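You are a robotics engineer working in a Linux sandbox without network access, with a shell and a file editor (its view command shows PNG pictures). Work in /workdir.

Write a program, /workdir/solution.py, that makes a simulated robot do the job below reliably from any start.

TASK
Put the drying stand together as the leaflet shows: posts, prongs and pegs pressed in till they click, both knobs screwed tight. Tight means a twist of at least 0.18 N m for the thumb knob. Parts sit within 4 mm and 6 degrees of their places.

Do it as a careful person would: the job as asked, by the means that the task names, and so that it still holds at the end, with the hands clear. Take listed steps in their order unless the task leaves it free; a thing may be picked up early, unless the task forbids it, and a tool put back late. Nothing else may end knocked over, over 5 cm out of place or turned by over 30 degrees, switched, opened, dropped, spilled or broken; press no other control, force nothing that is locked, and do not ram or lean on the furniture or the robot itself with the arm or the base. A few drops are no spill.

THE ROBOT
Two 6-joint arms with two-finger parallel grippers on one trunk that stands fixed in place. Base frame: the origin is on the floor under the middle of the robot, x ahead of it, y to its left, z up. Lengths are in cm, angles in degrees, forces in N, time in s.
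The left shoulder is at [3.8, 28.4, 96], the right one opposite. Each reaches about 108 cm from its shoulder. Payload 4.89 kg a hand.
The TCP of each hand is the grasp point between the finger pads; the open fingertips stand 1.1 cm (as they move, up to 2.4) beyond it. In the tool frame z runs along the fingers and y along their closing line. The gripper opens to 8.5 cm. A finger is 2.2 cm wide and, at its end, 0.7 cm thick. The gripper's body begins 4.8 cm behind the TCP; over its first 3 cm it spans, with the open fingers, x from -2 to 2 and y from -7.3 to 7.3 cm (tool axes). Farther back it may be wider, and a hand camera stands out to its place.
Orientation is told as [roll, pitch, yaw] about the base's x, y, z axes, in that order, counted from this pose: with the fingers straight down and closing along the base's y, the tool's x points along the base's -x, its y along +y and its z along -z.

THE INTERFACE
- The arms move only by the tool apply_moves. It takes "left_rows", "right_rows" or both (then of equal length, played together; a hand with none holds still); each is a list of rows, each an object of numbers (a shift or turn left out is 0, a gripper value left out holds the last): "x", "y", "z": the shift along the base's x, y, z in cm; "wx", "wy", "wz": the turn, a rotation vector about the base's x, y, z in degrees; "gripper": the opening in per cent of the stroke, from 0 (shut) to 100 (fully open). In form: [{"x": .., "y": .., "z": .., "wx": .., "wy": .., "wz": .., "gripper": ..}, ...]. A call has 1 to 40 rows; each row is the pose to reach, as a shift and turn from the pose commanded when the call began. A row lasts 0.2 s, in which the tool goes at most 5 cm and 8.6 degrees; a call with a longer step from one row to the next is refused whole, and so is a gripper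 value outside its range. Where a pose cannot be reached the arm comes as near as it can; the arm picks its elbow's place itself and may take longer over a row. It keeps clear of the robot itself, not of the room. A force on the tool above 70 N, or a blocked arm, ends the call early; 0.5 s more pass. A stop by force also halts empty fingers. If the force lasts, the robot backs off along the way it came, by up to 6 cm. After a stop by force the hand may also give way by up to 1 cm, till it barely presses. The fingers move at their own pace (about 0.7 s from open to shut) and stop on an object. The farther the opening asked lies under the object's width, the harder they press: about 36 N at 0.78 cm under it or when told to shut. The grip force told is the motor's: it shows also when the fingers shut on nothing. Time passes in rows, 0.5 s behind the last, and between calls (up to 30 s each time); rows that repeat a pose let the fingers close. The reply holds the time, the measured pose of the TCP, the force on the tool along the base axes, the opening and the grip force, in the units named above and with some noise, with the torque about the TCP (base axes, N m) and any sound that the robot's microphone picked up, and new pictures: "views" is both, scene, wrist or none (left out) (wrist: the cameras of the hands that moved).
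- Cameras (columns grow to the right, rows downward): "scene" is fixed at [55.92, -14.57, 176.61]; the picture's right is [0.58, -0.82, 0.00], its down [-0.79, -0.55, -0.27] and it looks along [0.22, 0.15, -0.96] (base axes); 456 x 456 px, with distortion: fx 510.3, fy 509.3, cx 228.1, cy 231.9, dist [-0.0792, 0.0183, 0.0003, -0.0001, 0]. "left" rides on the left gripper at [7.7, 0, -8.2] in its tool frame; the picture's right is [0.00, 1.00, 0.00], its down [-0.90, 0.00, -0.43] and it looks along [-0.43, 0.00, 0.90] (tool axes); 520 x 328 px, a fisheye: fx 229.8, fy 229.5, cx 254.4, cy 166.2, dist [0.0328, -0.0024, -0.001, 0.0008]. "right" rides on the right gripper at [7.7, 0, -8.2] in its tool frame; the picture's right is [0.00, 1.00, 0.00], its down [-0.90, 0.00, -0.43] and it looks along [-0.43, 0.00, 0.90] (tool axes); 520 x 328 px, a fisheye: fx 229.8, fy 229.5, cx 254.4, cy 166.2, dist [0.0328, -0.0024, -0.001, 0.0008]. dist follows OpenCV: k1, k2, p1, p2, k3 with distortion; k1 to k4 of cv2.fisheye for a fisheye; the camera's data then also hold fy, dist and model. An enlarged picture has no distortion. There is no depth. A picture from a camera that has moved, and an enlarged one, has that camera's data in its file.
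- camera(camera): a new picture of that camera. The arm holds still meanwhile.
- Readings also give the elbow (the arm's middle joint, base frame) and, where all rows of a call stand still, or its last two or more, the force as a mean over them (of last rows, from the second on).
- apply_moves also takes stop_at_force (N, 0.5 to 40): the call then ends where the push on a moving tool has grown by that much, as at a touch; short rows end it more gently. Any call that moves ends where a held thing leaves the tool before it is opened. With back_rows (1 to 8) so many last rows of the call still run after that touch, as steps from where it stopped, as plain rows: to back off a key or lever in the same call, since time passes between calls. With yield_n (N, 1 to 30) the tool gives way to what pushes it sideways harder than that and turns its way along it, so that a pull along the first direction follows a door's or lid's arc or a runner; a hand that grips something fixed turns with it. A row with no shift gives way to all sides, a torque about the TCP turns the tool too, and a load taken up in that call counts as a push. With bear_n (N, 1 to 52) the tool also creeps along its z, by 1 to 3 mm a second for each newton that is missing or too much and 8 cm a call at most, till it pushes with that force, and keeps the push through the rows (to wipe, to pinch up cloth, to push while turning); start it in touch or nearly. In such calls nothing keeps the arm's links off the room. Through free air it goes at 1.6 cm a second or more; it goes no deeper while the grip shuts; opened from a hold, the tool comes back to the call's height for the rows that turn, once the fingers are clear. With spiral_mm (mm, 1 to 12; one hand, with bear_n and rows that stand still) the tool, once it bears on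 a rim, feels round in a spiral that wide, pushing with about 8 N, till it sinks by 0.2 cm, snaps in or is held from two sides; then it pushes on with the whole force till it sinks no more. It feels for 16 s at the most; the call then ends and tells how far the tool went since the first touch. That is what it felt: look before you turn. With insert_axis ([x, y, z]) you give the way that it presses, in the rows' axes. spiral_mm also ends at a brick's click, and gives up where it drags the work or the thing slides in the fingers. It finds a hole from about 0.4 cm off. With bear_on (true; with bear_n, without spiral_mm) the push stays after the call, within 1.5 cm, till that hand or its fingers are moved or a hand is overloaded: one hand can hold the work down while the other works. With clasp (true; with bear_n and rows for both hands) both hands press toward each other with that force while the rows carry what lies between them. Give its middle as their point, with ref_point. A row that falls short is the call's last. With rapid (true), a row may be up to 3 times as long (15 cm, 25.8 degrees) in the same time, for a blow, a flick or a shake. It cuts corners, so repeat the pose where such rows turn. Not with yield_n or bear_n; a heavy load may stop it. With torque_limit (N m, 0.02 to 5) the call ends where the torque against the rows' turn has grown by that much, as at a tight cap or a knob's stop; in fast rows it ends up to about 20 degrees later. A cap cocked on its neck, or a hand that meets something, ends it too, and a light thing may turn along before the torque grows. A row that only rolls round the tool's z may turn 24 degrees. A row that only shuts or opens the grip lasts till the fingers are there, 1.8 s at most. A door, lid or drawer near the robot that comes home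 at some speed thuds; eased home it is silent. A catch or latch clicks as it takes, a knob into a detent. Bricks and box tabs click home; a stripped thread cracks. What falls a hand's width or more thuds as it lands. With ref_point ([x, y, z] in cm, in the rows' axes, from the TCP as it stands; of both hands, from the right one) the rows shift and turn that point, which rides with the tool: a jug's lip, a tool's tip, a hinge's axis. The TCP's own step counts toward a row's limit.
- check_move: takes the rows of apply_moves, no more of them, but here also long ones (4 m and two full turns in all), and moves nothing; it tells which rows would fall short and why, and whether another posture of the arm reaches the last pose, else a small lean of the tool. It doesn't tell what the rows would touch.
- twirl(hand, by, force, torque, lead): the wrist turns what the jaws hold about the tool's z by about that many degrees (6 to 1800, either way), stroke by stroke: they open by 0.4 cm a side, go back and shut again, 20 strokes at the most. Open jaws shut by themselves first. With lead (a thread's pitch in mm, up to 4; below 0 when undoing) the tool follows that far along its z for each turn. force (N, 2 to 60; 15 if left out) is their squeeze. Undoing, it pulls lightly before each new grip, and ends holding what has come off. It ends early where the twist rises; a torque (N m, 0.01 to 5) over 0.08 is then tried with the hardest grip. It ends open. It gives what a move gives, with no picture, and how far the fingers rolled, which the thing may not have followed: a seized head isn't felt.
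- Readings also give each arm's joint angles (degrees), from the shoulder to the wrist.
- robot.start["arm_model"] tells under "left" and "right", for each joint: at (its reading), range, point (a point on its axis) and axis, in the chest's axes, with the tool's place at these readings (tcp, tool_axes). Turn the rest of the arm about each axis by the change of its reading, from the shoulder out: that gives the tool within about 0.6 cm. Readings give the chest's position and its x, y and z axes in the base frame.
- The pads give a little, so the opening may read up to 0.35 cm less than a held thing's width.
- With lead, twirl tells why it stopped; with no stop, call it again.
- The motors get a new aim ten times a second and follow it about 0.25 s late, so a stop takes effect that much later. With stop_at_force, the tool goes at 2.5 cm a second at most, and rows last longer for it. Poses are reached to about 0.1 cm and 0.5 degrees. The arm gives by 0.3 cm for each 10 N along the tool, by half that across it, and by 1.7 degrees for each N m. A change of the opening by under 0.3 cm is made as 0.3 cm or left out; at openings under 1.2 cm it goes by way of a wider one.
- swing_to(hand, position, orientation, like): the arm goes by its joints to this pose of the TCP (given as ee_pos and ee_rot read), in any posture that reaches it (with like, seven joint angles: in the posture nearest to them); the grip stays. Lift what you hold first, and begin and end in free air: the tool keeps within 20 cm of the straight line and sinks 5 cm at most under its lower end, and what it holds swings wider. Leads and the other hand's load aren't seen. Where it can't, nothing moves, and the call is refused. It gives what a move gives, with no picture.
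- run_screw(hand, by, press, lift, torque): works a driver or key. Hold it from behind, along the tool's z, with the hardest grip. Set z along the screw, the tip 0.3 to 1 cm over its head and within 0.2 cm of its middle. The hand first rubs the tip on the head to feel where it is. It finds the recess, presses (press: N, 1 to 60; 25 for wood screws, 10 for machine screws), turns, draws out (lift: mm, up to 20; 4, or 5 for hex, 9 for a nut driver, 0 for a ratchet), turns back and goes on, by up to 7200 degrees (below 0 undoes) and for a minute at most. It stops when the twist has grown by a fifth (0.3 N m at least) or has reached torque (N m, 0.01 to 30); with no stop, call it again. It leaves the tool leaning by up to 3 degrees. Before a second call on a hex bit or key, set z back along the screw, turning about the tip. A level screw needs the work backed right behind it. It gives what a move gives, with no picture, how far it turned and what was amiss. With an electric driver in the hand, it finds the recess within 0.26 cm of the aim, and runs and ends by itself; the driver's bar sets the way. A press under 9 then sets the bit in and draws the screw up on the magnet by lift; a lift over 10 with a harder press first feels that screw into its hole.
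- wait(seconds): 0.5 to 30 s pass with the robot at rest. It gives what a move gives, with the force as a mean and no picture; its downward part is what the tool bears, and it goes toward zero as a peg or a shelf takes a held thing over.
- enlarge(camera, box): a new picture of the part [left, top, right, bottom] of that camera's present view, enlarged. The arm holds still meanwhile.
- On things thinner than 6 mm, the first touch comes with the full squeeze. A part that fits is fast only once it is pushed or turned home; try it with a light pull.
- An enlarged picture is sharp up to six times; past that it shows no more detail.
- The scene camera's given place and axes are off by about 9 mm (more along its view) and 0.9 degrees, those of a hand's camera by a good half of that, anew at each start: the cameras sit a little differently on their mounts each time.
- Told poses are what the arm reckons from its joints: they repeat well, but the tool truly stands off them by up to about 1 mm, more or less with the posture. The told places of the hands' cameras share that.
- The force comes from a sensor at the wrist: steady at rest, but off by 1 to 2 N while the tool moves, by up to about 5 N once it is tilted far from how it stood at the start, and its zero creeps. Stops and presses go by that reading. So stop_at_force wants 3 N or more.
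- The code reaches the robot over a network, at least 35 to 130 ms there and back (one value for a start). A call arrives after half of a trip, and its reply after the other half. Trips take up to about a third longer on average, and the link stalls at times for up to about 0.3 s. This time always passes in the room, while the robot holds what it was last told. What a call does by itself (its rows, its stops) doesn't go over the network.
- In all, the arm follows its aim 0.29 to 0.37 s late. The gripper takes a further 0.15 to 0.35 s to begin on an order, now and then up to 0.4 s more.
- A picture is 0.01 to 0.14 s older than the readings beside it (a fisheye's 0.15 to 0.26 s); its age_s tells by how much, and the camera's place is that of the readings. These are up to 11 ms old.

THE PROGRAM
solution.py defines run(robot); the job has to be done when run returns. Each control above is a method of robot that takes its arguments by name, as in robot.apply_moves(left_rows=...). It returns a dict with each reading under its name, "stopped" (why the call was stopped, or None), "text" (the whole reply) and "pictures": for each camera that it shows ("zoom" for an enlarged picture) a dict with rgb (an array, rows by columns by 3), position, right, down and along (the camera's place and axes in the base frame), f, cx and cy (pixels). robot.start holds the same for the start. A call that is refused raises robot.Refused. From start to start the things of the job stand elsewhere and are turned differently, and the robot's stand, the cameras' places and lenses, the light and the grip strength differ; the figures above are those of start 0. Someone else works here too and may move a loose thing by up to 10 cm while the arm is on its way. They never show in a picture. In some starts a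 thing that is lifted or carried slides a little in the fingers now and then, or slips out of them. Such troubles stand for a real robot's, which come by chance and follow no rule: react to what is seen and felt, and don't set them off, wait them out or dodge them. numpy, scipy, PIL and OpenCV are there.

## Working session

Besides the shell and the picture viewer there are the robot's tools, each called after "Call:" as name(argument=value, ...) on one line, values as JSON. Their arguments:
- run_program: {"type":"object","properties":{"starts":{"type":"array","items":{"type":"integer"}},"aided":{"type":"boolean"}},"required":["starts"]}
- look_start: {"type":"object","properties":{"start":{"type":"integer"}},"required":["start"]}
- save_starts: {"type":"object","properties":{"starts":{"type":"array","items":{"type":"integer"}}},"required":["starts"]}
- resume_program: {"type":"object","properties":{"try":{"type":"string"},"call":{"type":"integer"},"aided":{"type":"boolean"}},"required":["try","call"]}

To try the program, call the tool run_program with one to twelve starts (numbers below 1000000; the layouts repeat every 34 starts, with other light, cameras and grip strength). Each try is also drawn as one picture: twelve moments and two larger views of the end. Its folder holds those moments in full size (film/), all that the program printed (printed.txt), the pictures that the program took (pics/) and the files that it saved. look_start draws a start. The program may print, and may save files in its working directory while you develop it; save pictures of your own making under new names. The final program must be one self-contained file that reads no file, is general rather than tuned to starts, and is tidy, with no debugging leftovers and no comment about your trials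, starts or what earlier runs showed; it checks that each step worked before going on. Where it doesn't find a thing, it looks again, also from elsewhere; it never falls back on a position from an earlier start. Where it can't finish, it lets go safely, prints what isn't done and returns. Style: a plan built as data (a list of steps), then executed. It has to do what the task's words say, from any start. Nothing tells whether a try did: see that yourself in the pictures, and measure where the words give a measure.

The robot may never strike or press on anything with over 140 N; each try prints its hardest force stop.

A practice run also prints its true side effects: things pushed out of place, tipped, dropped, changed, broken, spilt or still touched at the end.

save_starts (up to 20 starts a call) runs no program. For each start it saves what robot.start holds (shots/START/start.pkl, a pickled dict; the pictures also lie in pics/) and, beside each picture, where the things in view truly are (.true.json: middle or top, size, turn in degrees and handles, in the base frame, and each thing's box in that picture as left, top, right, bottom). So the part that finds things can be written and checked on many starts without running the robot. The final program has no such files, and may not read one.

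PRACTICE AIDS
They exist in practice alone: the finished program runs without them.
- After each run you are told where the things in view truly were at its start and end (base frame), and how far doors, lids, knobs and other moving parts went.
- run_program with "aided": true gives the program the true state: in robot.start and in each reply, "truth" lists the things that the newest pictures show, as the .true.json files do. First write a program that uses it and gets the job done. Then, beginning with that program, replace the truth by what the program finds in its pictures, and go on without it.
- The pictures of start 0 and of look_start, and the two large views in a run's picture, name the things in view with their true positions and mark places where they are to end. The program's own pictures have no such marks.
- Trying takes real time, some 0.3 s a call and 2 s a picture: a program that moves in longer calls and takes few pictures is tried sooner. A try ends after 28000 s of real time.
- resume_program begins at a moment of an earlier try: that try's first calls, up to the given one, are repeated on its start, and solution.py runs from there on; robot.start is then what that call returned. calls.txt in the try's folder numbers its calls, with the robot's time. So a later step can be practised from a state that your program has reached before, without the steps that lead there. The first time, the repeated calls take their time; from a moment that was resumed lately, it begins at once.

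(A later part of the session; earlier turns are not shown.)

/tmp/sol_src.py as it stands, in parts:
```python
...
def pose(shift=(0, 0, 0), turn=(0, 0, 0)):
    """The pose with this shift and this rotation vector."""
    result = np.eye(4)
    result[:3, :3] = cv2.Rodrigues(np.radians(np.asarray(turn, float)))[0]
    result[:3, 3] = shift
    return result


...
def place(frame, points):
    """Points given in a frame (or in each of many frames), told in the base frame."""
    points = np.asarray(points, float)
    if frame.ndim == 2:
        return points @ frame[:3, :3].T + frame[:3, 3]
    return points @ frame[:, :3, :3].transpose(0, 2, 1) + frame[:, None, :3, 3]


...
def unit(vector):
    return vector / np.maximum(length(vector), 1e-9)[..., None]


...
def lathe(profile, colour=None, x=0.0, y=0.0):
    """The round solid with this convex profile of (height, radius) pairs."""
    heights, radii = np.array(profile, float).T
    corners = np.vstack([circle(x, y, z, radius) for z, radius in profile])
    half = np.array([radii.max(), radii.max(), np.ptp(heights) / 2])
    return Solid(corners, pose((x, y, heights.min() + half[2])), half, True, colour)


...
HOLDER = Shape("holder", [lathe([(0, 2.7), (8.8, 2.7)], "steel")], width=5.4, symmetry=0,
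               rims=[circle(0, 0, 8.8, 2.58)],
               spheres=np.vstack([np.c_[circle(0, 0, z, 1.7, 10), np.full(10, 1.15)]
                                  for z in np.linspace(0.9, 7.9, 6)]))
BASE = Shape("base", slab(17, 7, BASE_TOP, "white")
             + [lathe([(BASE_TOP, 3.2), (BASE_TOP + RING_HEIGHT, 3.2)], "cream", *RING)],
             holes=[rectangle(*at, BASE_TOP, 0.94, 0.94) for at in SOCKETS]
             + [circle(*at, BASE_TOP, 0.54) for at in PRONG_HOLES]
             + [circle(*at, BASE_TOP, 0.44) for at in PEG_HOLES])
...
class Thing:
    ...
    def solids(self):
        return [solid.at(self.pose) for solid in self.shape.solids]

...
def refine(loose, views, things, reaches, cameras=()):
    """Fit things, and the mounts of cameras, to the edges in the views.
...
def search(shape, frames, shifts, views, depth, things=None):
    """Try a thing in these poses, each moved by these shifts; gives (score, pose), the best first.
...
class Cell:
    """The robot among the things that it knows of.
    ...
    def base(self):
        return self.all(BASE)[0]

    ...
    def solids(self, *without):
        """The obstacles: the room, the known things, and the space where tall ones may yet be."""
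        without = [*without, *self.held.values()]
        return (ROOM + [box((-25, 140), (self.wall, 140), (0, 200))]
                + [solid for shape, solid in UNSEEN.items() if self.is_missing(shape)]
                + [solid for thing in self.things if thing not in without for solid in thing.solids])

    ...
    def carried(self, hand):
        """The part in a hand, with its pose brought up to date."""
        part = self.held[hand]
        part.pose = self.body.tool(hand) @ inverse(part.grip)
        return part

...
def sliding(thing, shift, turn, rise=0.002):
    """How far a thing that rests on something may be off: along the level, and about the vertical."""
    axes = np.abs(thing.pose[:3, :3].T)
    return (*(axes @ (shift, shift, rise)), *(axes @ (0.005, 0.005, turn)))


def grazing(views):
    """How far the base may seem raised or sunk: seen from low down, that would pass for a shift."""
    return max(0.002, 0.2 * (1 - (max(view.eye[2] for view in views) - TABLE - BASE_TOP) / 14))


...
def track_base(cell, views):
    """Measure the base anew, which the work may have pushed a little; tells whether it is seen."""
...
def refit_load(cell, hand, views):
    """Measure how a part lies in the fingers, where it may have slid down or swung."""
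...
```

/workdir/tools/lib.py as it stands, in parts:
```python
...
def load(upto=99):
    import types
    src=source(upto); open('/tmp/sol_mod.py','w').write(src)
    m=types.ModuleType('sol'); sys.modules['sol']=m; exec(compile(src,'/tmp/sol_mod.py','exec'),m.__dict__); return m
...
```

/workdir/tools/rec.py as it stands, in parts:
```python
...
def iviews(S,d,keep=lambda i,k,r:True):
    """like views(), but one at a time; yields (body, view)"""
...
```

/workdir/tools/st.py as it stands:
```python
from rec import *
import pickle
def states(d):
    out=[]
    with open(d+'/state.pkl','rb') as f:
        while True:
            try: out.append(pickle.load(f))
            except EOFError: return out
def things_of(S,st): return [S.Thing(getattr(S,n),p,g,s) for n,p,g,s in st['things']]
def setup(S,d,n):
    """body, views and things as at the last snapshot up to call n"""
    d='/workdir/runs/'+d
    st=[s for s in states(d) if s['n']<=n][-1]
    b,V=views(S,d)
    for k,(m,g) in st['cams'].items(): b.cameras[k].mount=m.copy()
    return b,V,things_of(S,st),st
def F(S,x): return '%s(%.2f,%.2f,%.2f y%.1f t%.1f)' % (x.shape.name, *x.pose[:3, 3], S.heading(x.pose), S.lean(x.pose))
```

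```bash
cd /workdir; for s in 028_start241 028_start260 027_start224 028_start249 028_start243 028_start205 028_start248; do echo == $s; awk '/== holder/{f=1} f' runs/$s/log.txt | grep -v "plan\|grip\|reach" | sed 's/ t[0-9]* / /; s/holder//g' | cut -c1-150 | head -24; done
```

```text
== 028_start241
502 == 
512   load a [0.60 0.66 0.65] dfoot [-0.04 0.01 0.13] rot [0.14 -0.44 -0.01] (81.25,3.56,77.96 y-17.3 t0.6) T[81.3, 3.5, 82.4] z78.0 y-180 t0 gap 5.38
515   load a [0.49 0.58 0.59] dfoot [-0.28 -0.05 0.21] rot [-0.20 0.83 -0.00] (78.21,14.63,79.75 y-10.8 t1.0) T[78.0, 14.5, 84.3] z79.9 y-173 t0 gap 5
518   lined q [0.85 0.64] base(81.25,28.01,74.00 y-90.9 t0.0) sweep 0.00 turn [-0.00 0.03 0.01]
521   down 4.00 -> 0.61 lat [0.05 0.01] F [0.36 -0.82 0.73]
522   down 8.00 -> 0.58 lat [0.17 -0.01] F [0.76 -0.62 0.63]
528   down 4.00 -> 0.42 lat [0.15 -0.03] F [-0.04 -0.42 1.13]
529   down 8.00 -> 0.39 lat [0.21 -0.03] F [1.66 0.48 2.03]
535   down 4.00 -> 0.83 lat [0.01 0.06] F [-0.84 -0.12 0.63]
538   down 4.00 -> 0.92 lat [-0.08 0.02] F [-0.44 -0.22 -0.07]
541   down 4.00 -> 0.37 lat [0.03 0.07] F [0.46 0.08 1.33]
542   down 8.00 -> 0.36 lat [0.04 0.06] F [0.16 -0.02 1.43]
548   down 4.00 -> 1.26 lat [-0.05 0.03] F [-0.24 -0.12 1.43]
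554   down 4.00 -> 0.90 lat [0.01 -0.03] F [1.06 -0.22 0.53]
557   down 4.00 -> 0.81 lat [-0.00 -0.01] F [0.46 -0.32 1.53]
560   down 4.00 -> 0.36 lat [0.09 0.03] F [0.06 -0.02 1.03]
561   down 8.00 -> 0.34 lat [0.06 0.03] F [-0.34 -0.22 0.73]
562   load a [0.55 0.87 0.84] dfoot [0.00 0.04 0.49] rot [0.03 0.21 0.00] (78.09,14.73,77.35 y-10.8 t0.4) T[78.2, 14.6, 81.8] z77.4 y-173 t0 gap 5.38
566   sits (77.92,14.77,77.35 y-90.6 t1.7) 0.70 T[78.2, 14.6, 81.8] z77.4 y-172 t0 base(81.22,27.99,74.00 y-90.8 t0.0) T[81.4, 27.9, 76.1] z74.0 y-91 
== 028_start260
541 == 
550   load a [0.74 0.83 0.83] dfoot [-0.36 0.17 0.20] rot [-0.05 0.55 -0.01] (77.04,-7.14,77.84 y13.9 t0.5) T[76.7, -7.0, 82.3] z77.9 y16 t0 gap 5.28
553   load a [0.66 0.74 0.75] dfoot [-0.39 0.15 0.20] rot [-0.13 1.08 0.03] (94.39,3.98,79.73 y28.3 t1.2) T[94.0, 4.0, 84.2] z79.8 y30 t0 gap 5.28
556   lined q [0.81 0.64] base(80.79,7.21,73.97 y-1.5 t0.0) sweep 0.00 turn [0.30 -0.09 0.12]
559   down 4.00 -> 0.70 lat [0.04 0.04] F [1.13 0.03 2.15]
565   down 4.00 -> 0.80 lat [0.02 0.02] F [0.93 -0.27 1.85]
568   down 4.00 -> 0.45 lat [0.15 0.00] F [1.93 0.23 1.25]
569   down 8.00 -> 0.43 lat [0.10 -0.01] F [4.13 0.23 8.65]
575   down 4.00 -> 0.74 lat [-0.07 -0.11] F [0.13 -0.97 0.85]
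578   down 4.00 -> 0.84 lat [0.03 0.03] F [0.33 -0.67 1.95]
581   down 4.00 -> 0.81 lat [0.08 -0.12] F [0.63 -2.37 0.85]
584   down 4.00 -> 0.37 lat [-0.00 -0.01] F [0.73 -0.07 1.85]
585   down 8.00 -> 0.35 lat [0.10 0.01] F [2.23 0.43 8.15]
591   down 4.00 -> 1.52 lat [-0.00 -0.01] F [0.23 -0.87 1.75]
597   down 4.00 -> 0.51 lat [0.12 0.03] F [1.23 -0.17 1.65]
598   down 8.00 -> -0.00 lat [0.06 0.03] F [1.43 1.13 3.45]
599   load a [0.84 0.86 0.86] dfoot [-0.13 0.03 0.12] rot [0.05 0.01 -0.02] (94.15,3.82,77.36 y28.4 t0.2) T[93.8, 3.9, 81.8] z77.4 y30 t0 gap 5.28
603   sits (94.23,3.83,77.22 y-1.0 t0.7) 0.72 T[93.9, 3.9, 81.8] z77.4 y30 t0 base(80.82,7.16,74.00 y-1.5 t0.0) T[80.9, 7.4, 76.1] z74.0 y-2 t0
== 027_start224
535 == 
545   load a [0.62 0.65 0.72] dfoot [-0.16 -0.00 0.03] rot [0.04 0.56 -0.00] (81.34,-1.52,77.97 y-17.8 t0.7) T[81.4, -1.4, 82.4] z78.0 y-180 t0 gap 5.
548   load a [0.58 0.59 0.35] dfoot [-0.38 0.03 0.08] rot [-0.06 0.95 0.01] (80.86,10.29,79.87 y-8.5 t0.6) T[80.7, 10.5, 84.3] z79.9 y-170 t1 gap 5.37
551   lined q [0.94 0.64] base(83.29,23.46,74.00 y-88.6 t0.0) sweep 0.00 turn [-0.05 0.06 -0.13]
554   down 4.00 -> 0.62 lat [0.08 -0.02] F [0.41 -0.67 1.44]
555   down 8.00 -> 0.58 lat [0.14 -0.04] F [1.81 -0.07 1.74]
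561   down 4.00 -> 0.47 lat [0.15 -0.07] F [1.51 -0.17 1.34]
562   down 8.00 -> 0.43 lat [0.23 -0.05] F [1.21 -0.07 0.24]
568   down 4.00 -> 0.46 lat [0.06 -0.02] F [-0.09 0.33 1.94]
569   down 8.00 -> 0.45 lat [0.03 -0.02] F [-0.39 0.63 2.34]
575   down 4.00 -> 1.28 lat [-0.07 0.02] F [-0.79 0.23 0.24]
581   down 4.00 -> 0.61 lat [0.11 -0.05] F [0.71 -0.47 1.54]
582   down 8.00 -> 0.59 lat [0.15 -0.03] F [1.91 0.13 1.14]
588   down 4.00 -> 0.52 lat [0.06 -0.04] F [0.51 -0.17 1.24]
589   down 8.00 -> 0.50 lat [0.04 -0.05] F [0.01 0.13 1.24]
595   down 4.00 -> 1.29 lat [-0.05 -0.03] F [-0.69 1.33 0.94]
601   down 4.00 -> 0.64 lat [0.11 -0.07] F [0.61 -0.27 0.84]
602   down 8.00 -> 0.59 lat [0.15 -0.07] F [1.91 -0.17 1.64]
608   down 4.00 -> 0.55 lat [0.01 0.05] F [0.21 -0.07 1.04]
609   down 8.00 -> 0.53 lat [-0.03 0.05] F [-0.29 -0.07 2.04]
613 TROUBLE the  does not go in
613 == 
617   load a [0.61 0.61 0.45] dfoot [0.23 0.03 0.03] rot [0.20 -1.91 -0.02] (80.47,10.31,79.90 y-8.4 t1.8) T[80.5, 10.5, 84.4] z79.8 y-170 t4 gap 5.37
620   lined q [0.85 0.58] base(83.22,23.47,74.00 y-88.6 t0.0) sweep 0.00 turn [0.14 0.01 -0.25]
== 028_start249
479 == 
489   load a [0.72 0.74 0.79] dfoot [-0.11 0.03 0.04] rot [0.07 0.53 -0.02] (81.31,-11.76,77.89 y-30.9 t0.4) T[81.2, -11.7, 82.3] z77.9 y179 t0 gap 5.
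492   load a [0.73 0.74 0.73] dfoot [-0.27 0.10 0.08] rot [-0.05 0.52 0.05] (78.03,2.40,79.77 y-23.5 t0.4) T[77.8, 2.6, 84.3] z79.9 y-174 t0 gap 5.33
493   lined q [0.73 0.62] base(81.63,15.93,74.00 y-93.4 t0.0) sweep 0.00 turn [-0.01 0.35 0.18]
496   down 4.00 -> 0.67 lat [0.00 -0.00] F [-0.76 0.35 0.39]
500   down 4.00 -> 0.53 lat [0.07 -0.13] F [0.04 -0.25 0.29]
501   down 8.00 -> 0.45 lat [0.10 -0.17] F [0.34 -1.65 1.59]
507   down 4.00 -> 0.33 lat [-0.02 -0.02] F [0.54 -0.45 1.29]
508   load a [0.70 0.86 0.87] dfoot [-0.26 -0.01 0.40] rot [-0.04 0.60 0.01] (78.07,2.82,77.43 y-23.4 t0.4) T[77.9, 3.0, 81.9] z77.4 y-174 t1 gap 5.33
512   sits (77.90,2.78,77.25 y-93.6 t1.2) 0.73 T[77.9, 3.0, 81.8] z77.4 y-175 t0 base(81.56,15.89,74.00 y-93.4 t0.0) T[81.7, 15.9, 76.1] z74.0 y-93 t0
== 028_start243
502 == 
511   load a [0.74 0.75 0.76] dfoot [-0.18 -0.05 0.07] rot [0.00 0.97 -0.00] (81.47,-1.44,78.01 y3.1 t0.9) T[81.4, -1.5, 82.4] z78.0 y-180 t0 gap 5.33
514   load a [0.74 0.78 0.56] dfoot [-0.19 0.03 0.21] rot [-0.05 -0.34 -0.04] (66.89,27.84,79.69 y-13.5 t0.4) T[66.8, 27.9, 84.1] z79.6 y166 t1 gap 5.
515   lined q [0.85 0.49] base(80.21,26.36,74.00 y-173.4 t0.0) sweep 0.00 turn [-0.06 -0.44 0.12]
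518   down 4.00 -> 0.51 lat [0.12 -0.00] F [0.89 0.18 1.70]
519   down 8.00 -> 0.49 lat [0.14 0.01] F [1.89 -0.22 1.40]
525   down 4.00 -> 0.32 lat [0.06 -0.03] F [0.59 0.08 1.00]
526   load a [0.49 0.81 0.83] dfoot [-0.17 -0.04 0.34] rot [0.02 1.84 -0.00] (66.99,27.79,77.49 y-13.5 t1.8) T[66.8, 27.8, 81.9] z77.4 y166 t2 gap 5.2
530   sits (67.06,27.81,77.35 y-173.2 t1.3) 0.72 T[66.9, 27.8, 81.8] z77.4 y166 t0 base(80.26,26.34,74.00 y-173.5 t0.0) T[80.4, 26.4, 76.1] z74.0 y-17
== 028_start205
490 == 
500   load a [0.77 0.76 0.77] dfoot [-0.23 0.07 -0.03] rot [-0.02 0.55 0.02] (81.29,-6.77,77.98 y-28.9 t0.7) T[81.2, -6.7, 82.4] z78.0 y179 t0 gap 5.3
503   load a [0.74 0.64 0.64] dfoot [-0.35 0.05 0.01] rot [-0.12 0.84 0.06] (78.40,7.99,79.85 y-19.7 t0.9) T[78.2, 8.1, 84.3] z79.9 y-172 t0 gap 5.32
506   lined q [0.71 0.58] base(81.09,21.58,74.00 y-89.5 t0.0) sweep 0.00 turn [-0.05 -0.05 0.23]
509   down 4.00 -> 0.35 lat [0.07 -0.07] F [-0.06 -1.08 0.95]
510   down 8.00 -> 0.35 lat [0.10 -0.11] F [1.04 -0.68 1.45]
511   load a [0.77 0.83 0.79] dfoot [0.02 -0.00 -0.05] rot [0.05 -0.24 0.02] (78.30,8.25,77.90 y-19.8 t0.1) T[78.2, 8.3, 82.3] z77.9 y-173 t1 gap 5.28
515   sits (78.18,8.20,77.26 y-89.4 t1.2) 0.77 T[78.2, 8.2, 81.8] z77.4 y-174 t0 base(81.06,21.53,74.00 y-89.4 t0.0) T[81.1, 21.5, 76.1] z74.0 y-89 t0
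== 028_start248
644 == 
654   load a [0.71 0.74 0.75] dfoot [-0.03 -0.08 0.08] rot [-0.17 0.73 -0.01] (86.56,-11.36,77.92 y-22.2 t0.8) T[86.4, -11.4, 82.3] z77.9 y-179 t0 gap
657   load a [0.68 0.70 0.76] dfoot [-0.16 -0.05 0.13] rot [-0.17 0.78 0.05] (85.02,1.31,79.77 y-19.5 t0.7) T[84.7, 1.3, 84.2] z79.8 y-177 t0 gap 5.33
660   lined q [0.84 0.65] base(87.88,14.31,74.00 y-90.5 t0.0) sweep 0.00 turn [-0.22 0.17 -0.86]
663   down 4.00 -> 0.43 lat [0.09 -0.02] F [1.88 -0.98 1.74]
664   down 8.00 -> 0.34 lat [0.13 -0.01] F [-0.32 -1.28 2.34]
665   load a [0.67 0.67 0.63] dfoot [0.05 0.00 -0.03] rot [-0.22 0.37 -0.01] (84.85,1.14,77.86 y-19.6 t0.9) T[84.7, 1.1, 82.3] z77.9 y-177 t0 gap 5.33
669   sits (84.93,1.07,77.30 y-90.8 t0.6) 0.65 T[84.8, 1.1, 81.8] z77.4 y-175 t0 base(87.86,14.32,74.00 y-90.4 t0.0) T[87.9, 14.2, 76.1] z74.0 y-90 t0
```

```bash
cd /workdir; cat src/60_body.py | sed -n 1,180p
```

```text
# ---------------------------------------------------------------------------- moving

MOST_ROWS = 40
TOUCH = 4.0
GIVE_DOWN, GIVE_ASIDE = 0.052, 0.03


class Trouble(Exception):
    """A step did not go as planned; weight tells how much patience that uses up."""

    def __init__(self, why, weight=1):
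        super().__init__(why)
        self.weight = weight


def eased(efforts):
    """Where the rows of a move lie, as shares of it, given its effort (in rows) so far at each share."""
    total = efforts[-1]
    count = int(np.ceil(total + 1.5))
    speeds = np.minimum(1, 0.35 * np.minimum(np.arange(count) + 1, count - np.arange(count)))
    while speeds.sum() < total:
        speeds = np.insert(speeds, count // 2, 1.0)
    return np.interp(np.cumsum(speeds) / speeds.sum() * total, efforts,
                     np.linspace(0, 1, len(efforts)))


def nearest_on(path, tool):
    """The pose on a path that is nearest to the tool's."""
    fine = np.linspace(path[:-1], path[1:], 20).reshape(-1, 4, 4)
    best = fine[length(((fine - tool) * (15, 15, 15, 1)).reshape(-1, 16)).argmin()]
    return pose(best[:3, 3], Rotation.from_matrix(best[:3, :3]).as_rotvec(degrees=True))


class Body:
    """The robot's controls, in terms of absolute poses; heard holds the sounds that catches have made."""

    def __init__(self, robot):
        self.robot = robot
        self.readings = dict(robot.start)
        self.aim = {hand: self.tool(hand) for hand in HANDS}
        self.cameras = {name: Camera() for name in (*HANDS, "scene")}
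        self.idle = {hand: np.zeros(3) for hand in HANDS}
        self.heard = set()

    def tool(self, hand):
        turn = Rotation.from_euler("xyz", self.readings[hand + "_ee_rot"], degrees=True)
        return pose(self.readings[hand + "_ee_pos"], turn.as_rotvec(degrees=True)) @ TOOL_DOWN

    def gap(self, hand):
        return self.readings[hand + "_finger_gap"]

    def force(self, hand):
        return np.array(self.readings.get(hand + "_mean force") or self.readings[hand + "_contact_force"])

    def torque(self, hand):
        return np.array(self.readings[hand + "_ft_torque"])

    def listen(self, reply):
        self.heard.update(re.findall("snap|pop", str(reply.get("heard"))))
        return reply

    def send(self, hand, rows, **options):
        """One call of apply_moves; gives why it was stopped, or None."""
        try:
            self.readings = self.listen(self.robot.apply_moves(**{hand + "_rows": rows}, **options))
        except self.robot.Refused as refusal:
            raise Trouble(str(refusal)) from refusal
        return self.readings["stopped"]

    def play(self, hand, tools, pressing=False, **options):
        """Go through these poses, one a row; gives why the arm was stopped, or None."""
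        for first in range(0, len(tools), MOST_ROWS):
            chunk, aim = np.array(tools[first:first + MOST_ROWS]), self.aim[hand]
            rows, last = [], np.zeros(3)
            for shift, turn in zip(chunk[:, :3, 3] - aim[:3, 3], turn_between(aim, chunk)):
                last = min(turn, turn - 360 * unit(turn), key=lambda way: length(way - last))
                rows.append(dict(zip(("x", "y", "z", "wx", "wy", "wz"), map(float, [*shift, *last]))))
            stopped = self.send(hand, rows, **options)
            tool = self.tool(hand)
            aim = nearest_on([aim, *chunk], tool) if stopped else chunk[-1]
            astray = length(tool[:3, 3] - aim[:3, 3]) > 0.3 or length(turn_between(tool, aim)) > 1.5
            self.aim[hand] = tool if astray and (stopped or not pressing) else aim
            if stopped and "left the tool" in stopped:
                raise Trouble("the part has slipped out of the fingers")
            if stopped:
                return stopped
        return None

    def line(self, hand, goal, step=2.5, **options):
        """Go straight to a pose, by at most step a row."""
        start = self.aim[hand]
        shift, turn = goal[:3, 3] - start[:3, 3], turn_between(start, goal)
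        shares = eased([0, max(length(shift) / step, length(turn) / 6, 0.01)])
        tools = [shifted(turned(start, share * turn, start[:3, 3]), share * shift) for share in shares]
        return self.play(hand, tools + tools[-1:], **options)

    def shift(self, hand, shift, step=2.5, **options):
        return self.line(hand, shifted(self.aim[hand], shift), step, **options)

    def nudge(self, hand, turn, about):
        """Make a small turn by way of a larger one, which the arm follows more exactly."""
        goal = turned(self.aim[hand], turn, about)
        self.line(hand, shifted(turned(goal, 1.6 * unit(turn), about), 0.3 * UP))
        return self.play(hand, [goal] * 3)

    def pause(self, hand):
        """Hold still, for new readings."""
        self.play(hand, [self.aim[hand]] * 3, pressing=True)

    def tare(self, hand):
        """Note what the force sensor reads while the tool touches nothing."""
        self.pause(hand)
        self.idle[hand] = self.force(hand)

    def bearing(self, hand):
        """How hard the tool pushes down."""
        return (self.force(hand) - self.idle[hand])[2]

    def bear_more(self, hand, force):
        """Move the aim so that a tool that rests on something pushes down this much harder, and straight."""
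        aside = np.clip(self.force(hand) - self.idle[hand], -4, 4) * (1, 1, 0)
        goal = shifted(self.aim[hand], GIVE_ASIDE * aside - GIVE_DOWN * force * UP)
        return self.play(hand, [goal] * 3, pressing=True)

    def bear(self, hand, force):
        """Push down with about this force."""
        for _ in range(5):
            missing = force - self.bearing(hand)
            if abs(missing) < 1 + 0.05 * force:
                return
            self.bear_more(hand, np.clip(missing, -20, 8))

    def relax(self, hand):
        """Stop pushing and pulling."""
        goal = self.aim[hand].copy()
        goal[:3, 3] = self.tool(hand)[:3, 3]
        return self.play(hand, [goal] * 3, pressing=True)

    def follow(self, hand, corners):
        """Go along a path in joint space, slowing down at its corners."""
        tools = []
        for start, end in zip(corners, corners[1:]):
            fine = forward(hand, np.linspace(start, end, 60))[0]
            efforts = np.maximum(length(np.diff(fine[:, :3, 3], axis=0)) / 4.2,
                                 length(turn_between(fine[:-1], fine[1:])) / 7.5) + 1e-6
            shares = eased(np.r_[0, np.cumsum(efforts)])
            tools += list(forward(hand, start + shares[:, None] * (end - start))[0])
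        return self.play(hand, tools + tools[-1:])

    def grip(self, hand, gap):
        """Set the fingers' opening and wait for them."""
        row = {"gripper": float(np.clip(100 * gap / STROKE, 0, 100))}
        return self.send(hand, [row, row])

    def screens(self):
        """The spheres of both arms and hands, which hide things from the cameras."""
        spheres = []
        for hand in HANDS:
            tool, on_hand = self.tool(hand), hand_spheres(self.gap(hand))[:-2]
            spheres += [np.c_[place(tool, on_hand[:, :3]), on_hand[:, 3]],
                        np.c_[forward(hand, solve(hand, tool))[1][0], ARM_RADII]]
        return np.vstack(spheres)

    def look(self, camera):
        picture = self.listen(self.robot.camera(camera=camera))["pictures"][camera]
        view = View(picture, self.cameras[camera], self.screens())
        if camera in HANDS:
            view.marks = [pad_marks(self.tool(camera), self.gap(camera), view.eye)]
        return view

    def zoom(self, camera, view, points):
        """An enlarged picture of the part of a fresh view that shows these points."""
        pixels = view.pixels(np.asarray(points))
        half = np.clip(np.ptp(pixels, axis=0).max() / 2, view.size[0] / 11, view.size.min() / 2 - 1)
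        middle = np.clip((pixels.min(axis=0) + pixels.max(axis=0)) / 2, half, view.size - half - 1)
        corners = [round(value) for value in (*(middle - half), *(middle + half))]
        picture = self.listen(self.robot.enlarge(camera=camera, box=corners))["pictures"]["zoom"]
        return View(picture, self.cameras[camera], self.screens())
```

```bash
cd /workdir/tools; ls ../runs/028_start241/pics | grep png | tail -8; cat t58.py | head -20; python t58.py 241:514 241:515 205:502 205:503 260:553 248:657 2>&1 | tail -3
```

```text
550_right.png
554_left.png
557_left.png
560_left.png
562_left.png
563_zoom.png
612_left.png
616_left.png
# t58.py RUN:call ... raw pictures (streamed), with the state before the call overlaid
from st import *
S=load(); ims=[]; lab=[]
for a in sys.argv[1:]:
    run,n=a.split(':'); n=int(n); d=sorted(glob.glob('/workdir/runs/*_start'+run))[-1]; ST=states(d)
    for b,v in iviews(S,d,lambda i,k,r:i>=n):
        if v.index>=n: break
    st=[s for s in ST if s['n']<=n][-1]
    if not st['things']: st=[s for s in ST if s['things']][0]
    T=things_of(S,st)
    for k,(m,g) in st['cams'].items(): b.cameras[k].mount=m.copy()
    for h,i in st['held'].items():
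        if T[i].grip is not None: T[i].pose=v.tools[h]@S.inverse(T[i].grip)
    ims.append(overlay(S,v,T,None,1.0)); lab.append('%s %d %s'%(run,v.index,np.round(v.camera.grey)))
sheet(ims,3 if len(ims)>4 else 2,'/workdir/pics/sheet.png',1,lab)
```

View /workdir/pics/sheet.png

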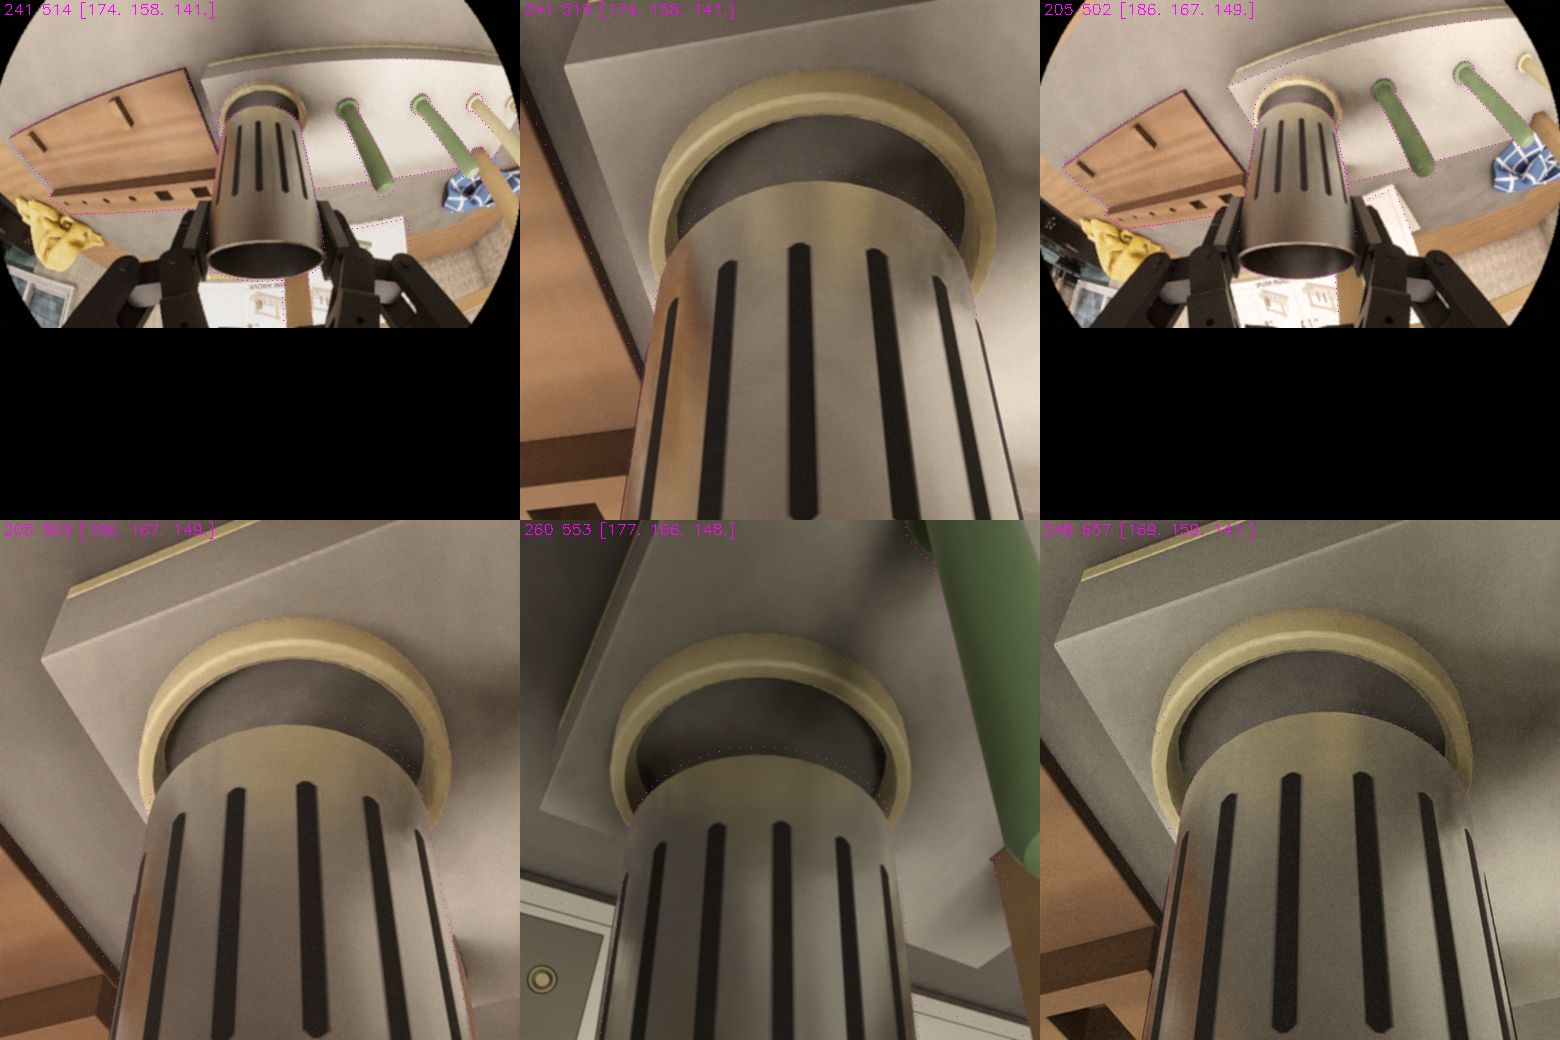

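```bash
cd /workdir/tools; cat st.py | head -70; cat > t75.py <<'EOF'
# holder in the hand over the ring: bias of the load fit for different profiles
from st import *
from multiprocessing import Pool
PROF={'old':[(0,2.7),(8.8,2.7)],'c15':[(0,2.55),(.15,2.7),(8.8,2.7)],'c25':[(0,2.45),(.25,2.7),(8.8,2.7)],'c4':[(0,2.3),(.4,2.7),(8.8,2.7)],'r265':[(0,2.65),(8.8,2.65)]}
def one(d):
    S=load(); ST=[s for s in states(d) if s['tag']=='load' and any(s['things'][i][0]=='HOLDER' for i in s['held'].values())]
    if len(ST)<2: return None
    st=ST[1]; n=st['n']; V=[]
    for b,v in iviews(S,d,lambda i,k,r:n-1<=i<=n):
        if v.index>=n-1: V.append(v)
        if v.index>=n: break
    for k,(m,g) in st['cams'].items(): b.cameras[k].mount=m.copy()
    (hand,i),=st['held'].items(); o=[o for v in V for o in v.truth or [] if o['name'].endswith('holder')]
    if len(V)<2 or not o: return None
    o=o[0]; out={}
    tool=st['tools'][hand]; fw=S.unit(-tool[:3,0]*(1,1,0)); side=np.cross(S.UP,fw)
    def err(p):
        e=p.middle-o['centre']; z=p.pose[:3,2]
        return [e@fw,e@side,e[2],np.degrees(z@fw),np.degrees(z@side),(p.pose[:3,3]-o['centre'])@fw]
    for name,prof in PROF.items():
        S.HOLDER.solids[:]=[S.lathe(prof,'steel')]
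        T=things_of(S,st)
        class B:
            tool=staticmethod(lambda h:st['tools'][h]); gap=staticmethod(lambda h:5.35)
        c=S.Cell.__new__(S.Cell); c.body=B; c.things=T; c.held={hand:T[i]}
        out['nominal']=err(c.carried(hand))
        S.refit_load(c,hand,V); out[name]=err(T[i])
    return out
if __name__=='__main__':
    with Pool(2) as p: R=[r for r in p.map(one,sorted(glob.glob('/workdir/runs/02[578]_*')),1) if r]
    print(len(R),'fw side z tiltfw tiltside footfw')
    for k in R[0]:
        A=np.array([r[k] for r in R]); print('%8s'%k,np.median(A,0).round(2),'sd',(1.48*np.median(abs(A-np.median(A,0)),0)).round(2))
EOF
time python t75.py
```

```text
from rec import *
import pickle
def states(d):
    out=[]
    with open(d+'/state.pkl','rb') as f:
        while True:
            try: out.append(pickle.load(f))
            except EOFError: return out
def things_of(S,st): return [S.Thing(getattr(S,n),p,g,s) for n,p,g,s in st['things']]
def setup(S,d,n):
    """body, views and things as at the last snapshot up to call n"""
    d='/workdir/runs/'+d
    st=[s for s in states(d) if s['n']<=n][-1]
    b,V=views(S,d)
    for k,(m,g) in st['cams'].items(): b.cameras[k].mount=m.copy()
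    return b,V,things_of(S,st),st
def F(S,x): return '%s(%.2f,%.2f,%.2f y%.1f t%.1f)' % (x.shape.name, *x.pose[:3, 3], S.heading(x.pose), S.lean(x.pose))
30 fw side z tiltfw tiltside footfw
 nominal [-0.09  0.    0.04 -0.1  -0.09 -0.09] sd [0.09 0.03 0.06 0.15 0.26 0.1 ]
     old [ 0.12 -0.01 -0.04 -0.62 -0.13  0.17] sd [0.1  0.08 0.05 0.46 0.22 0.08]
     c15 [ 0.02 -0.01 -0.03 -0.44 -0.15  0.03] sd [0.1  0.06 0.05 0.51 0.31 0.08]
     c25 [-0.02 -0.01 -0.   -0.27 -0.14 -0.02] sd [0.07 0.06 0.03 0.67 0.42 0.05]
      c4 [-0.12  0.    0.01 -0.33 -0.15 -0.1 ] sd [0.06 0.06 0.05 0.32 0.23 0.05]
    r265 [-0.02  0.01 -0.01 -0.53 -0.09  0.02] sd [0.13 0.06 0.06 0.38 0.17 0.1 ]
real	0m31.037s
user	1m0.202s
sys	0m0.760s
```

```bash
cd /workdir/tools; cat > t76.py <<'EOF'
# ring as lined up against the holder's final true place, for different ring models
from st import *
import re
from multiprocessing import Pool
def rings(S):
    B=S.BASE_TOP
    return {'old':[(B,3.2),(B+.8,3.2)],'h7':[(B,3.2),(B+.7,3.2)],'r315':[(B,3.15),(B+.8,3.15)],'low':[(B-.1,3.2),(B+.7,3.2)],'round':[(B,3.2),(B+.65,3.2),(B+.75,3.1)]}
def one(d):
    S=load(); A=states(d); ST=[s for s in A if s['tag']=='load' and any(s['things'][i][0]=='HOLDER' for i in s['held'].values())]
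    if len(ST)<2: return None
    last=[l for l in open(d+'/log.txt') if 'sits holder' in l]
    m=last and re.search(r'T\[([-\d.]+), ([-\d.]+), 81.8\]',last[-1])
    if not m: return None
    true=np.array([float(m[1]),float(m[2]),77.4])
    st=ST[1]; n=st['n']; V=[]
    for b,v in iviews(S,d,lambda i,k,r:n-1<=i<=n):
        if v.index>=n-1: V.append(v)
        if v.index>=n: break
    for k,(m,g) in st['cams'].items(): b.cameras[k].mount=m.copy()
    (hand,i),=st['held'].items(); out={}
    tool=st['tools'][hand]; fw=S.unit(-tool[:3,0]*(1,1,0)); side=np.cross(S.UP,fw)
    S.HOLDER.solids[:]=[S.lathe([(0,2.47),(.23,2.7),(8.8,2.7)],'steel')]
    for name,prof in rings(S).items():
        S.BASE.solids[2]=S.lathe(prof,'cream',*S.RING)
        T=things_of(S,st)
        class B:
            tool=staticmethod(lambda h:st['tools'][h]); gap=staticmethod(lambda h:5.35)
        c=S.Cell.__new__(S.Cell); c.body=B; c.things=T; c.held={hand:T[i]}
        S.refit_load(c,hand,V); base=c.base; S.track_base(c,V[:1]); w=S.place(base.pose,(*S.RING,3.5))-true
        q=S.refine({base:S.sliding(base,.1,.005,S.grazing(V[1:]))},V[1:],T,(.15,.08,.05))[base]
        e=S.place(base.pose,(*S.RING,3.5))-true; o=[o for v in V for o in v.truth or [] if o['name'].endswith('holder')][0]
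        h=T[i].pose[:3,3]-o['centre']
        out[name]=[w@fw,w@side,e@fw,e@side,(e-h)@fw,(e-h)@side,q]
    return out
if __name__=='__main__':
    with Pool(2) as p: R=[r for r in p.map(one,sorted(glob.glob('/workdir/runs/02[578]_*')),1) if r]
    print(len(R),'wide fw side, close fw side, relative fw side, q')
    for k in R[0]:
        A=np.array([r[k] for r in R]); print('%8s'%k,np.median(A,0).round(2),'sd',(1.48*np.median(abs(A-np.median(A,0)),0)).round(2))
EOF
time python t76.py
```

```text
multiprocessing.pool.RemoteTraceback: 
"""
Traceback (most recent call last):
  File "/workdir/tools/t76.py", line 30, in one
    q=S.refine({base:S.sliding(base,.1,.005,S.grazing(V[1:]))},V[1:],T,(.15,.08,.05))[base]
                                            ~~~~~~~~~^^^^^^^
  File "/tmp/sol_mod.py", line 1565, in grazing
    return max(0.002, 0.2 * (1 - (max(view.eye[2] for view in views) - TABLE - BASE_TOP) / 14))
                                  ~~~^^^^^^^^^^^^^^^^^^^^^^^^^^^^^^^
ValueError: max() iterable argument is empty
"""

The above exception was the direct cause of the following exception:

Traceback (most recent call last):
  File "/workdir/tools/t76.py", line 36, in <module>
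    with Pool(2) as p: R=[r for r in p.map(one,sorted(glob.glob('/workdir/runs/02[578]_*')),1) if r]
                                     ~~~~~^^^^^^^^^^^^^^^^^^^^^^^^^^^^^^^^^^^^^^^^^^^^^^^^^^^^
ValueError: max() iterable argument is empty

real	0m49.184s
user	1m33.726s
sys	0m0.589s
```

```bash
cd /workdir/tools; sed -i "s/    (hand,i),=st\['held'\].items(); out={}/    (hand,i),=st['held'].items(); out={}\n    if len(V)<2: return None/" t76.py; time python t76.py
```

```text
29 wide fw side, close fw side, relative fw side, q
     old [-0.08 -0.06 -0.08 -0.01 -0.08 -0.04  0.63] sd [0.06 0.06 0.06 0.07 0.07 0.08 0.06]
      h7 [-0.08 -0.06 -0.07 -0.02 -0.08 -0.04  0.6 ] sd [0.06 0.07 0.05 0.06 0.07 0.09 0.08]
    r315 [-0.1  -0.06 -0.11 -0.02 -0.11 -0.06  0.51] sd [0.07 0.05 0.06 0.08 0.13 0.08 0.06]
     low [-0.07 -0.06 -0.04 -0.01 -0.07 -0.04  0.7 ] sd [0.07 0.07 0.06 0.06 0.07 0.08 0.06]
   round [-0.08 -0.06 -0.07 -0.02 -0.08 -0.04  0.6 ] sd [0.06 0.06 0.05 0.06 0.07 0.09 0.07]
real	0m49.440s
user	1m35.431s
sys	0m0.574s
```

```bash
cd /workdir; for n in post rail knob prong peg holder; do echo -n "$n: "; cat runs/02[78]_*/log.txt | grep -o "sits $n([^)]*)" | grep -o "t[0-9.]*)" | tr -d 't)' | sort -n | tail -6 | tr '\n' ' '; echo; done; grep -n "RING" src/[0-9]*.py | cut -c1-150; sed -n 1,60p src/40_planning.py
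```

```text
post: 0.5 0.5 0.6 0.6 0.6 0.7 
rail: 0.6 0.7 0.7 0.7 0.7 1.1 
knob: 0.6 0.6 0.7 0.8 1.0 1.1 
prong: 1.7 1.8 1.8 1.9 2.0 2.4 
peg: 1.0 1.0 1.0 1.2 1.2 1.2 
holder: 1.3 1.3 1.7 1.7 1.9 5.7 
src/20_things.py:11:RING, RING_HEIGHT = (13.2, -3.0), 0.8
src/20_things.py:92:             + [lathe([(BASE_TOP, 3.2), (BASE_TOP + RING_HEIGHT, 3.2)], "cream", *RING)],
src/90_plan.py:40:              (HOLDER, [RING], BASE_TOP, RING_HEIGHT, insert, leave)]


# ---------------------------------------------------------------------------- planning

TILTS = {0: 0.5, 12: 0.1, 22: 0.0, 31: 0.1, 39: 0.4, 46: 0.8, 53: 1.5, 60: 2.5,
         -12: 0.9, -24: 1.5, -36: 2.5}
PAD_HEIGHTS = {"post": (15.2, 16.4), "prong": (13.0, 13.9), "peg": (7.5, 8.4), "holder": (7.4, 8.2)}
APPROACH, LIFT = 6.0, 3.2
SAFE = 2.0
CHANCE = np.random.default_rng(0)


def grips(shape):
    """Ways to hold a part, each a tool pose in the part's frame with a cost."""
    tip = fingertip(shape.width)
    for tilt, cost in TILTS.items():
        sin, cos = np.sin(np.radians(tilt)), np.cos(np.radians(tilt))
        if shape.name in PAD_HEIGHTS:
            for rank, height in enumerate(PAD_HEIGHTS[shape.name]):
                grip = tool_pose((0, 0, height), 0, tilt) @ pose((0, 0, PAD_LENGTH / 2 - tip))
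                yield grip, cost + 0.5 * rank
        elif shape is KNOB and abs(tilt) < 50:
            across = 0.4 * sin
            back = (0.85 - (PAD_HALF_WIDTH - abs(across)) * abs(sin)) / cos
            yield tool_pose((0, 0, 1.2), 0, tilt) @ pose((-across, 0, back - tip)), abs(tilt) / 25
        elif shape.name == "rail" and abs(tilt) < 40:
            for along, (depth, depth_cost) in itertools.product((5, 4, 6.5, 2.5, 0),
                                                                ((1.5, 0), (0.9, 0.4))):
                edge = (-along, 0, shape.height - depth + PAD_HALF_WIDTH * abs(sin))
                unseen = max(0, 4.5 + min(tilt, 0) / 6 - along)
                yield (tool_pose(edge, 0, tilt) @ pose((0, 0, -tip)),
                       abs(tilt) / 25 + depth_cost + 0.5 * unseen + 0.05 * along)


def shallow_grips(shape, tilts):
    """Ways to take a part that lies on its side, with the fingertips just clear of the ground."""
    depth, tip = min(shape.width / 2 - 0.22, 1.3), fingertip(shape.width)
    for (rank, share), tilt in itertools.product(enumerate((0.78, 0.62, 0.46, 0.3)), tilts):
        across = np.sign(tilt) * (depth - PAD_HALF_WIDTH * abs(np.cos(np.radians(tilt))))
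        yield (tool_pose((across, 0, share * shape.height), 0, tilt) @ pose((0, 0, -tip)),
               abs(abs(tilt) - np.median(np.abs(tilts))) / 20 + 0.5 * rank ** 2 / 3)


def onward_grips(part):
    """Ways to take a part as it lies, with which it can be held upright."""
    if lean(part.pose) < 55:
        return list(grips(part.shape))
    return list(shallow_grips(part.shape, (46, 54, 62, 70)))


def relay_grips(part):
    """Ways to take a part as it lies, only to put it down again."""
    shape, slant = part.shape, lean(part.pose)
    middle = shape.height / 2 * UP
    if slant > 135:
        return [(turned(grip, (180, 0, 0), middle), cost) for grip, cost in grips(shape)]
    ways = list(grips(shape)) if slant < 55 else []
    if shape in (RAIL, KNOB) and slant > 4:
        ways += [(turned(grip, (roll, 0, 0), middle), cost + abs(roll) / 15)
                 for grip, cost in ways for roll in (13, -13, 26, -26) if cost < 1.6]
```

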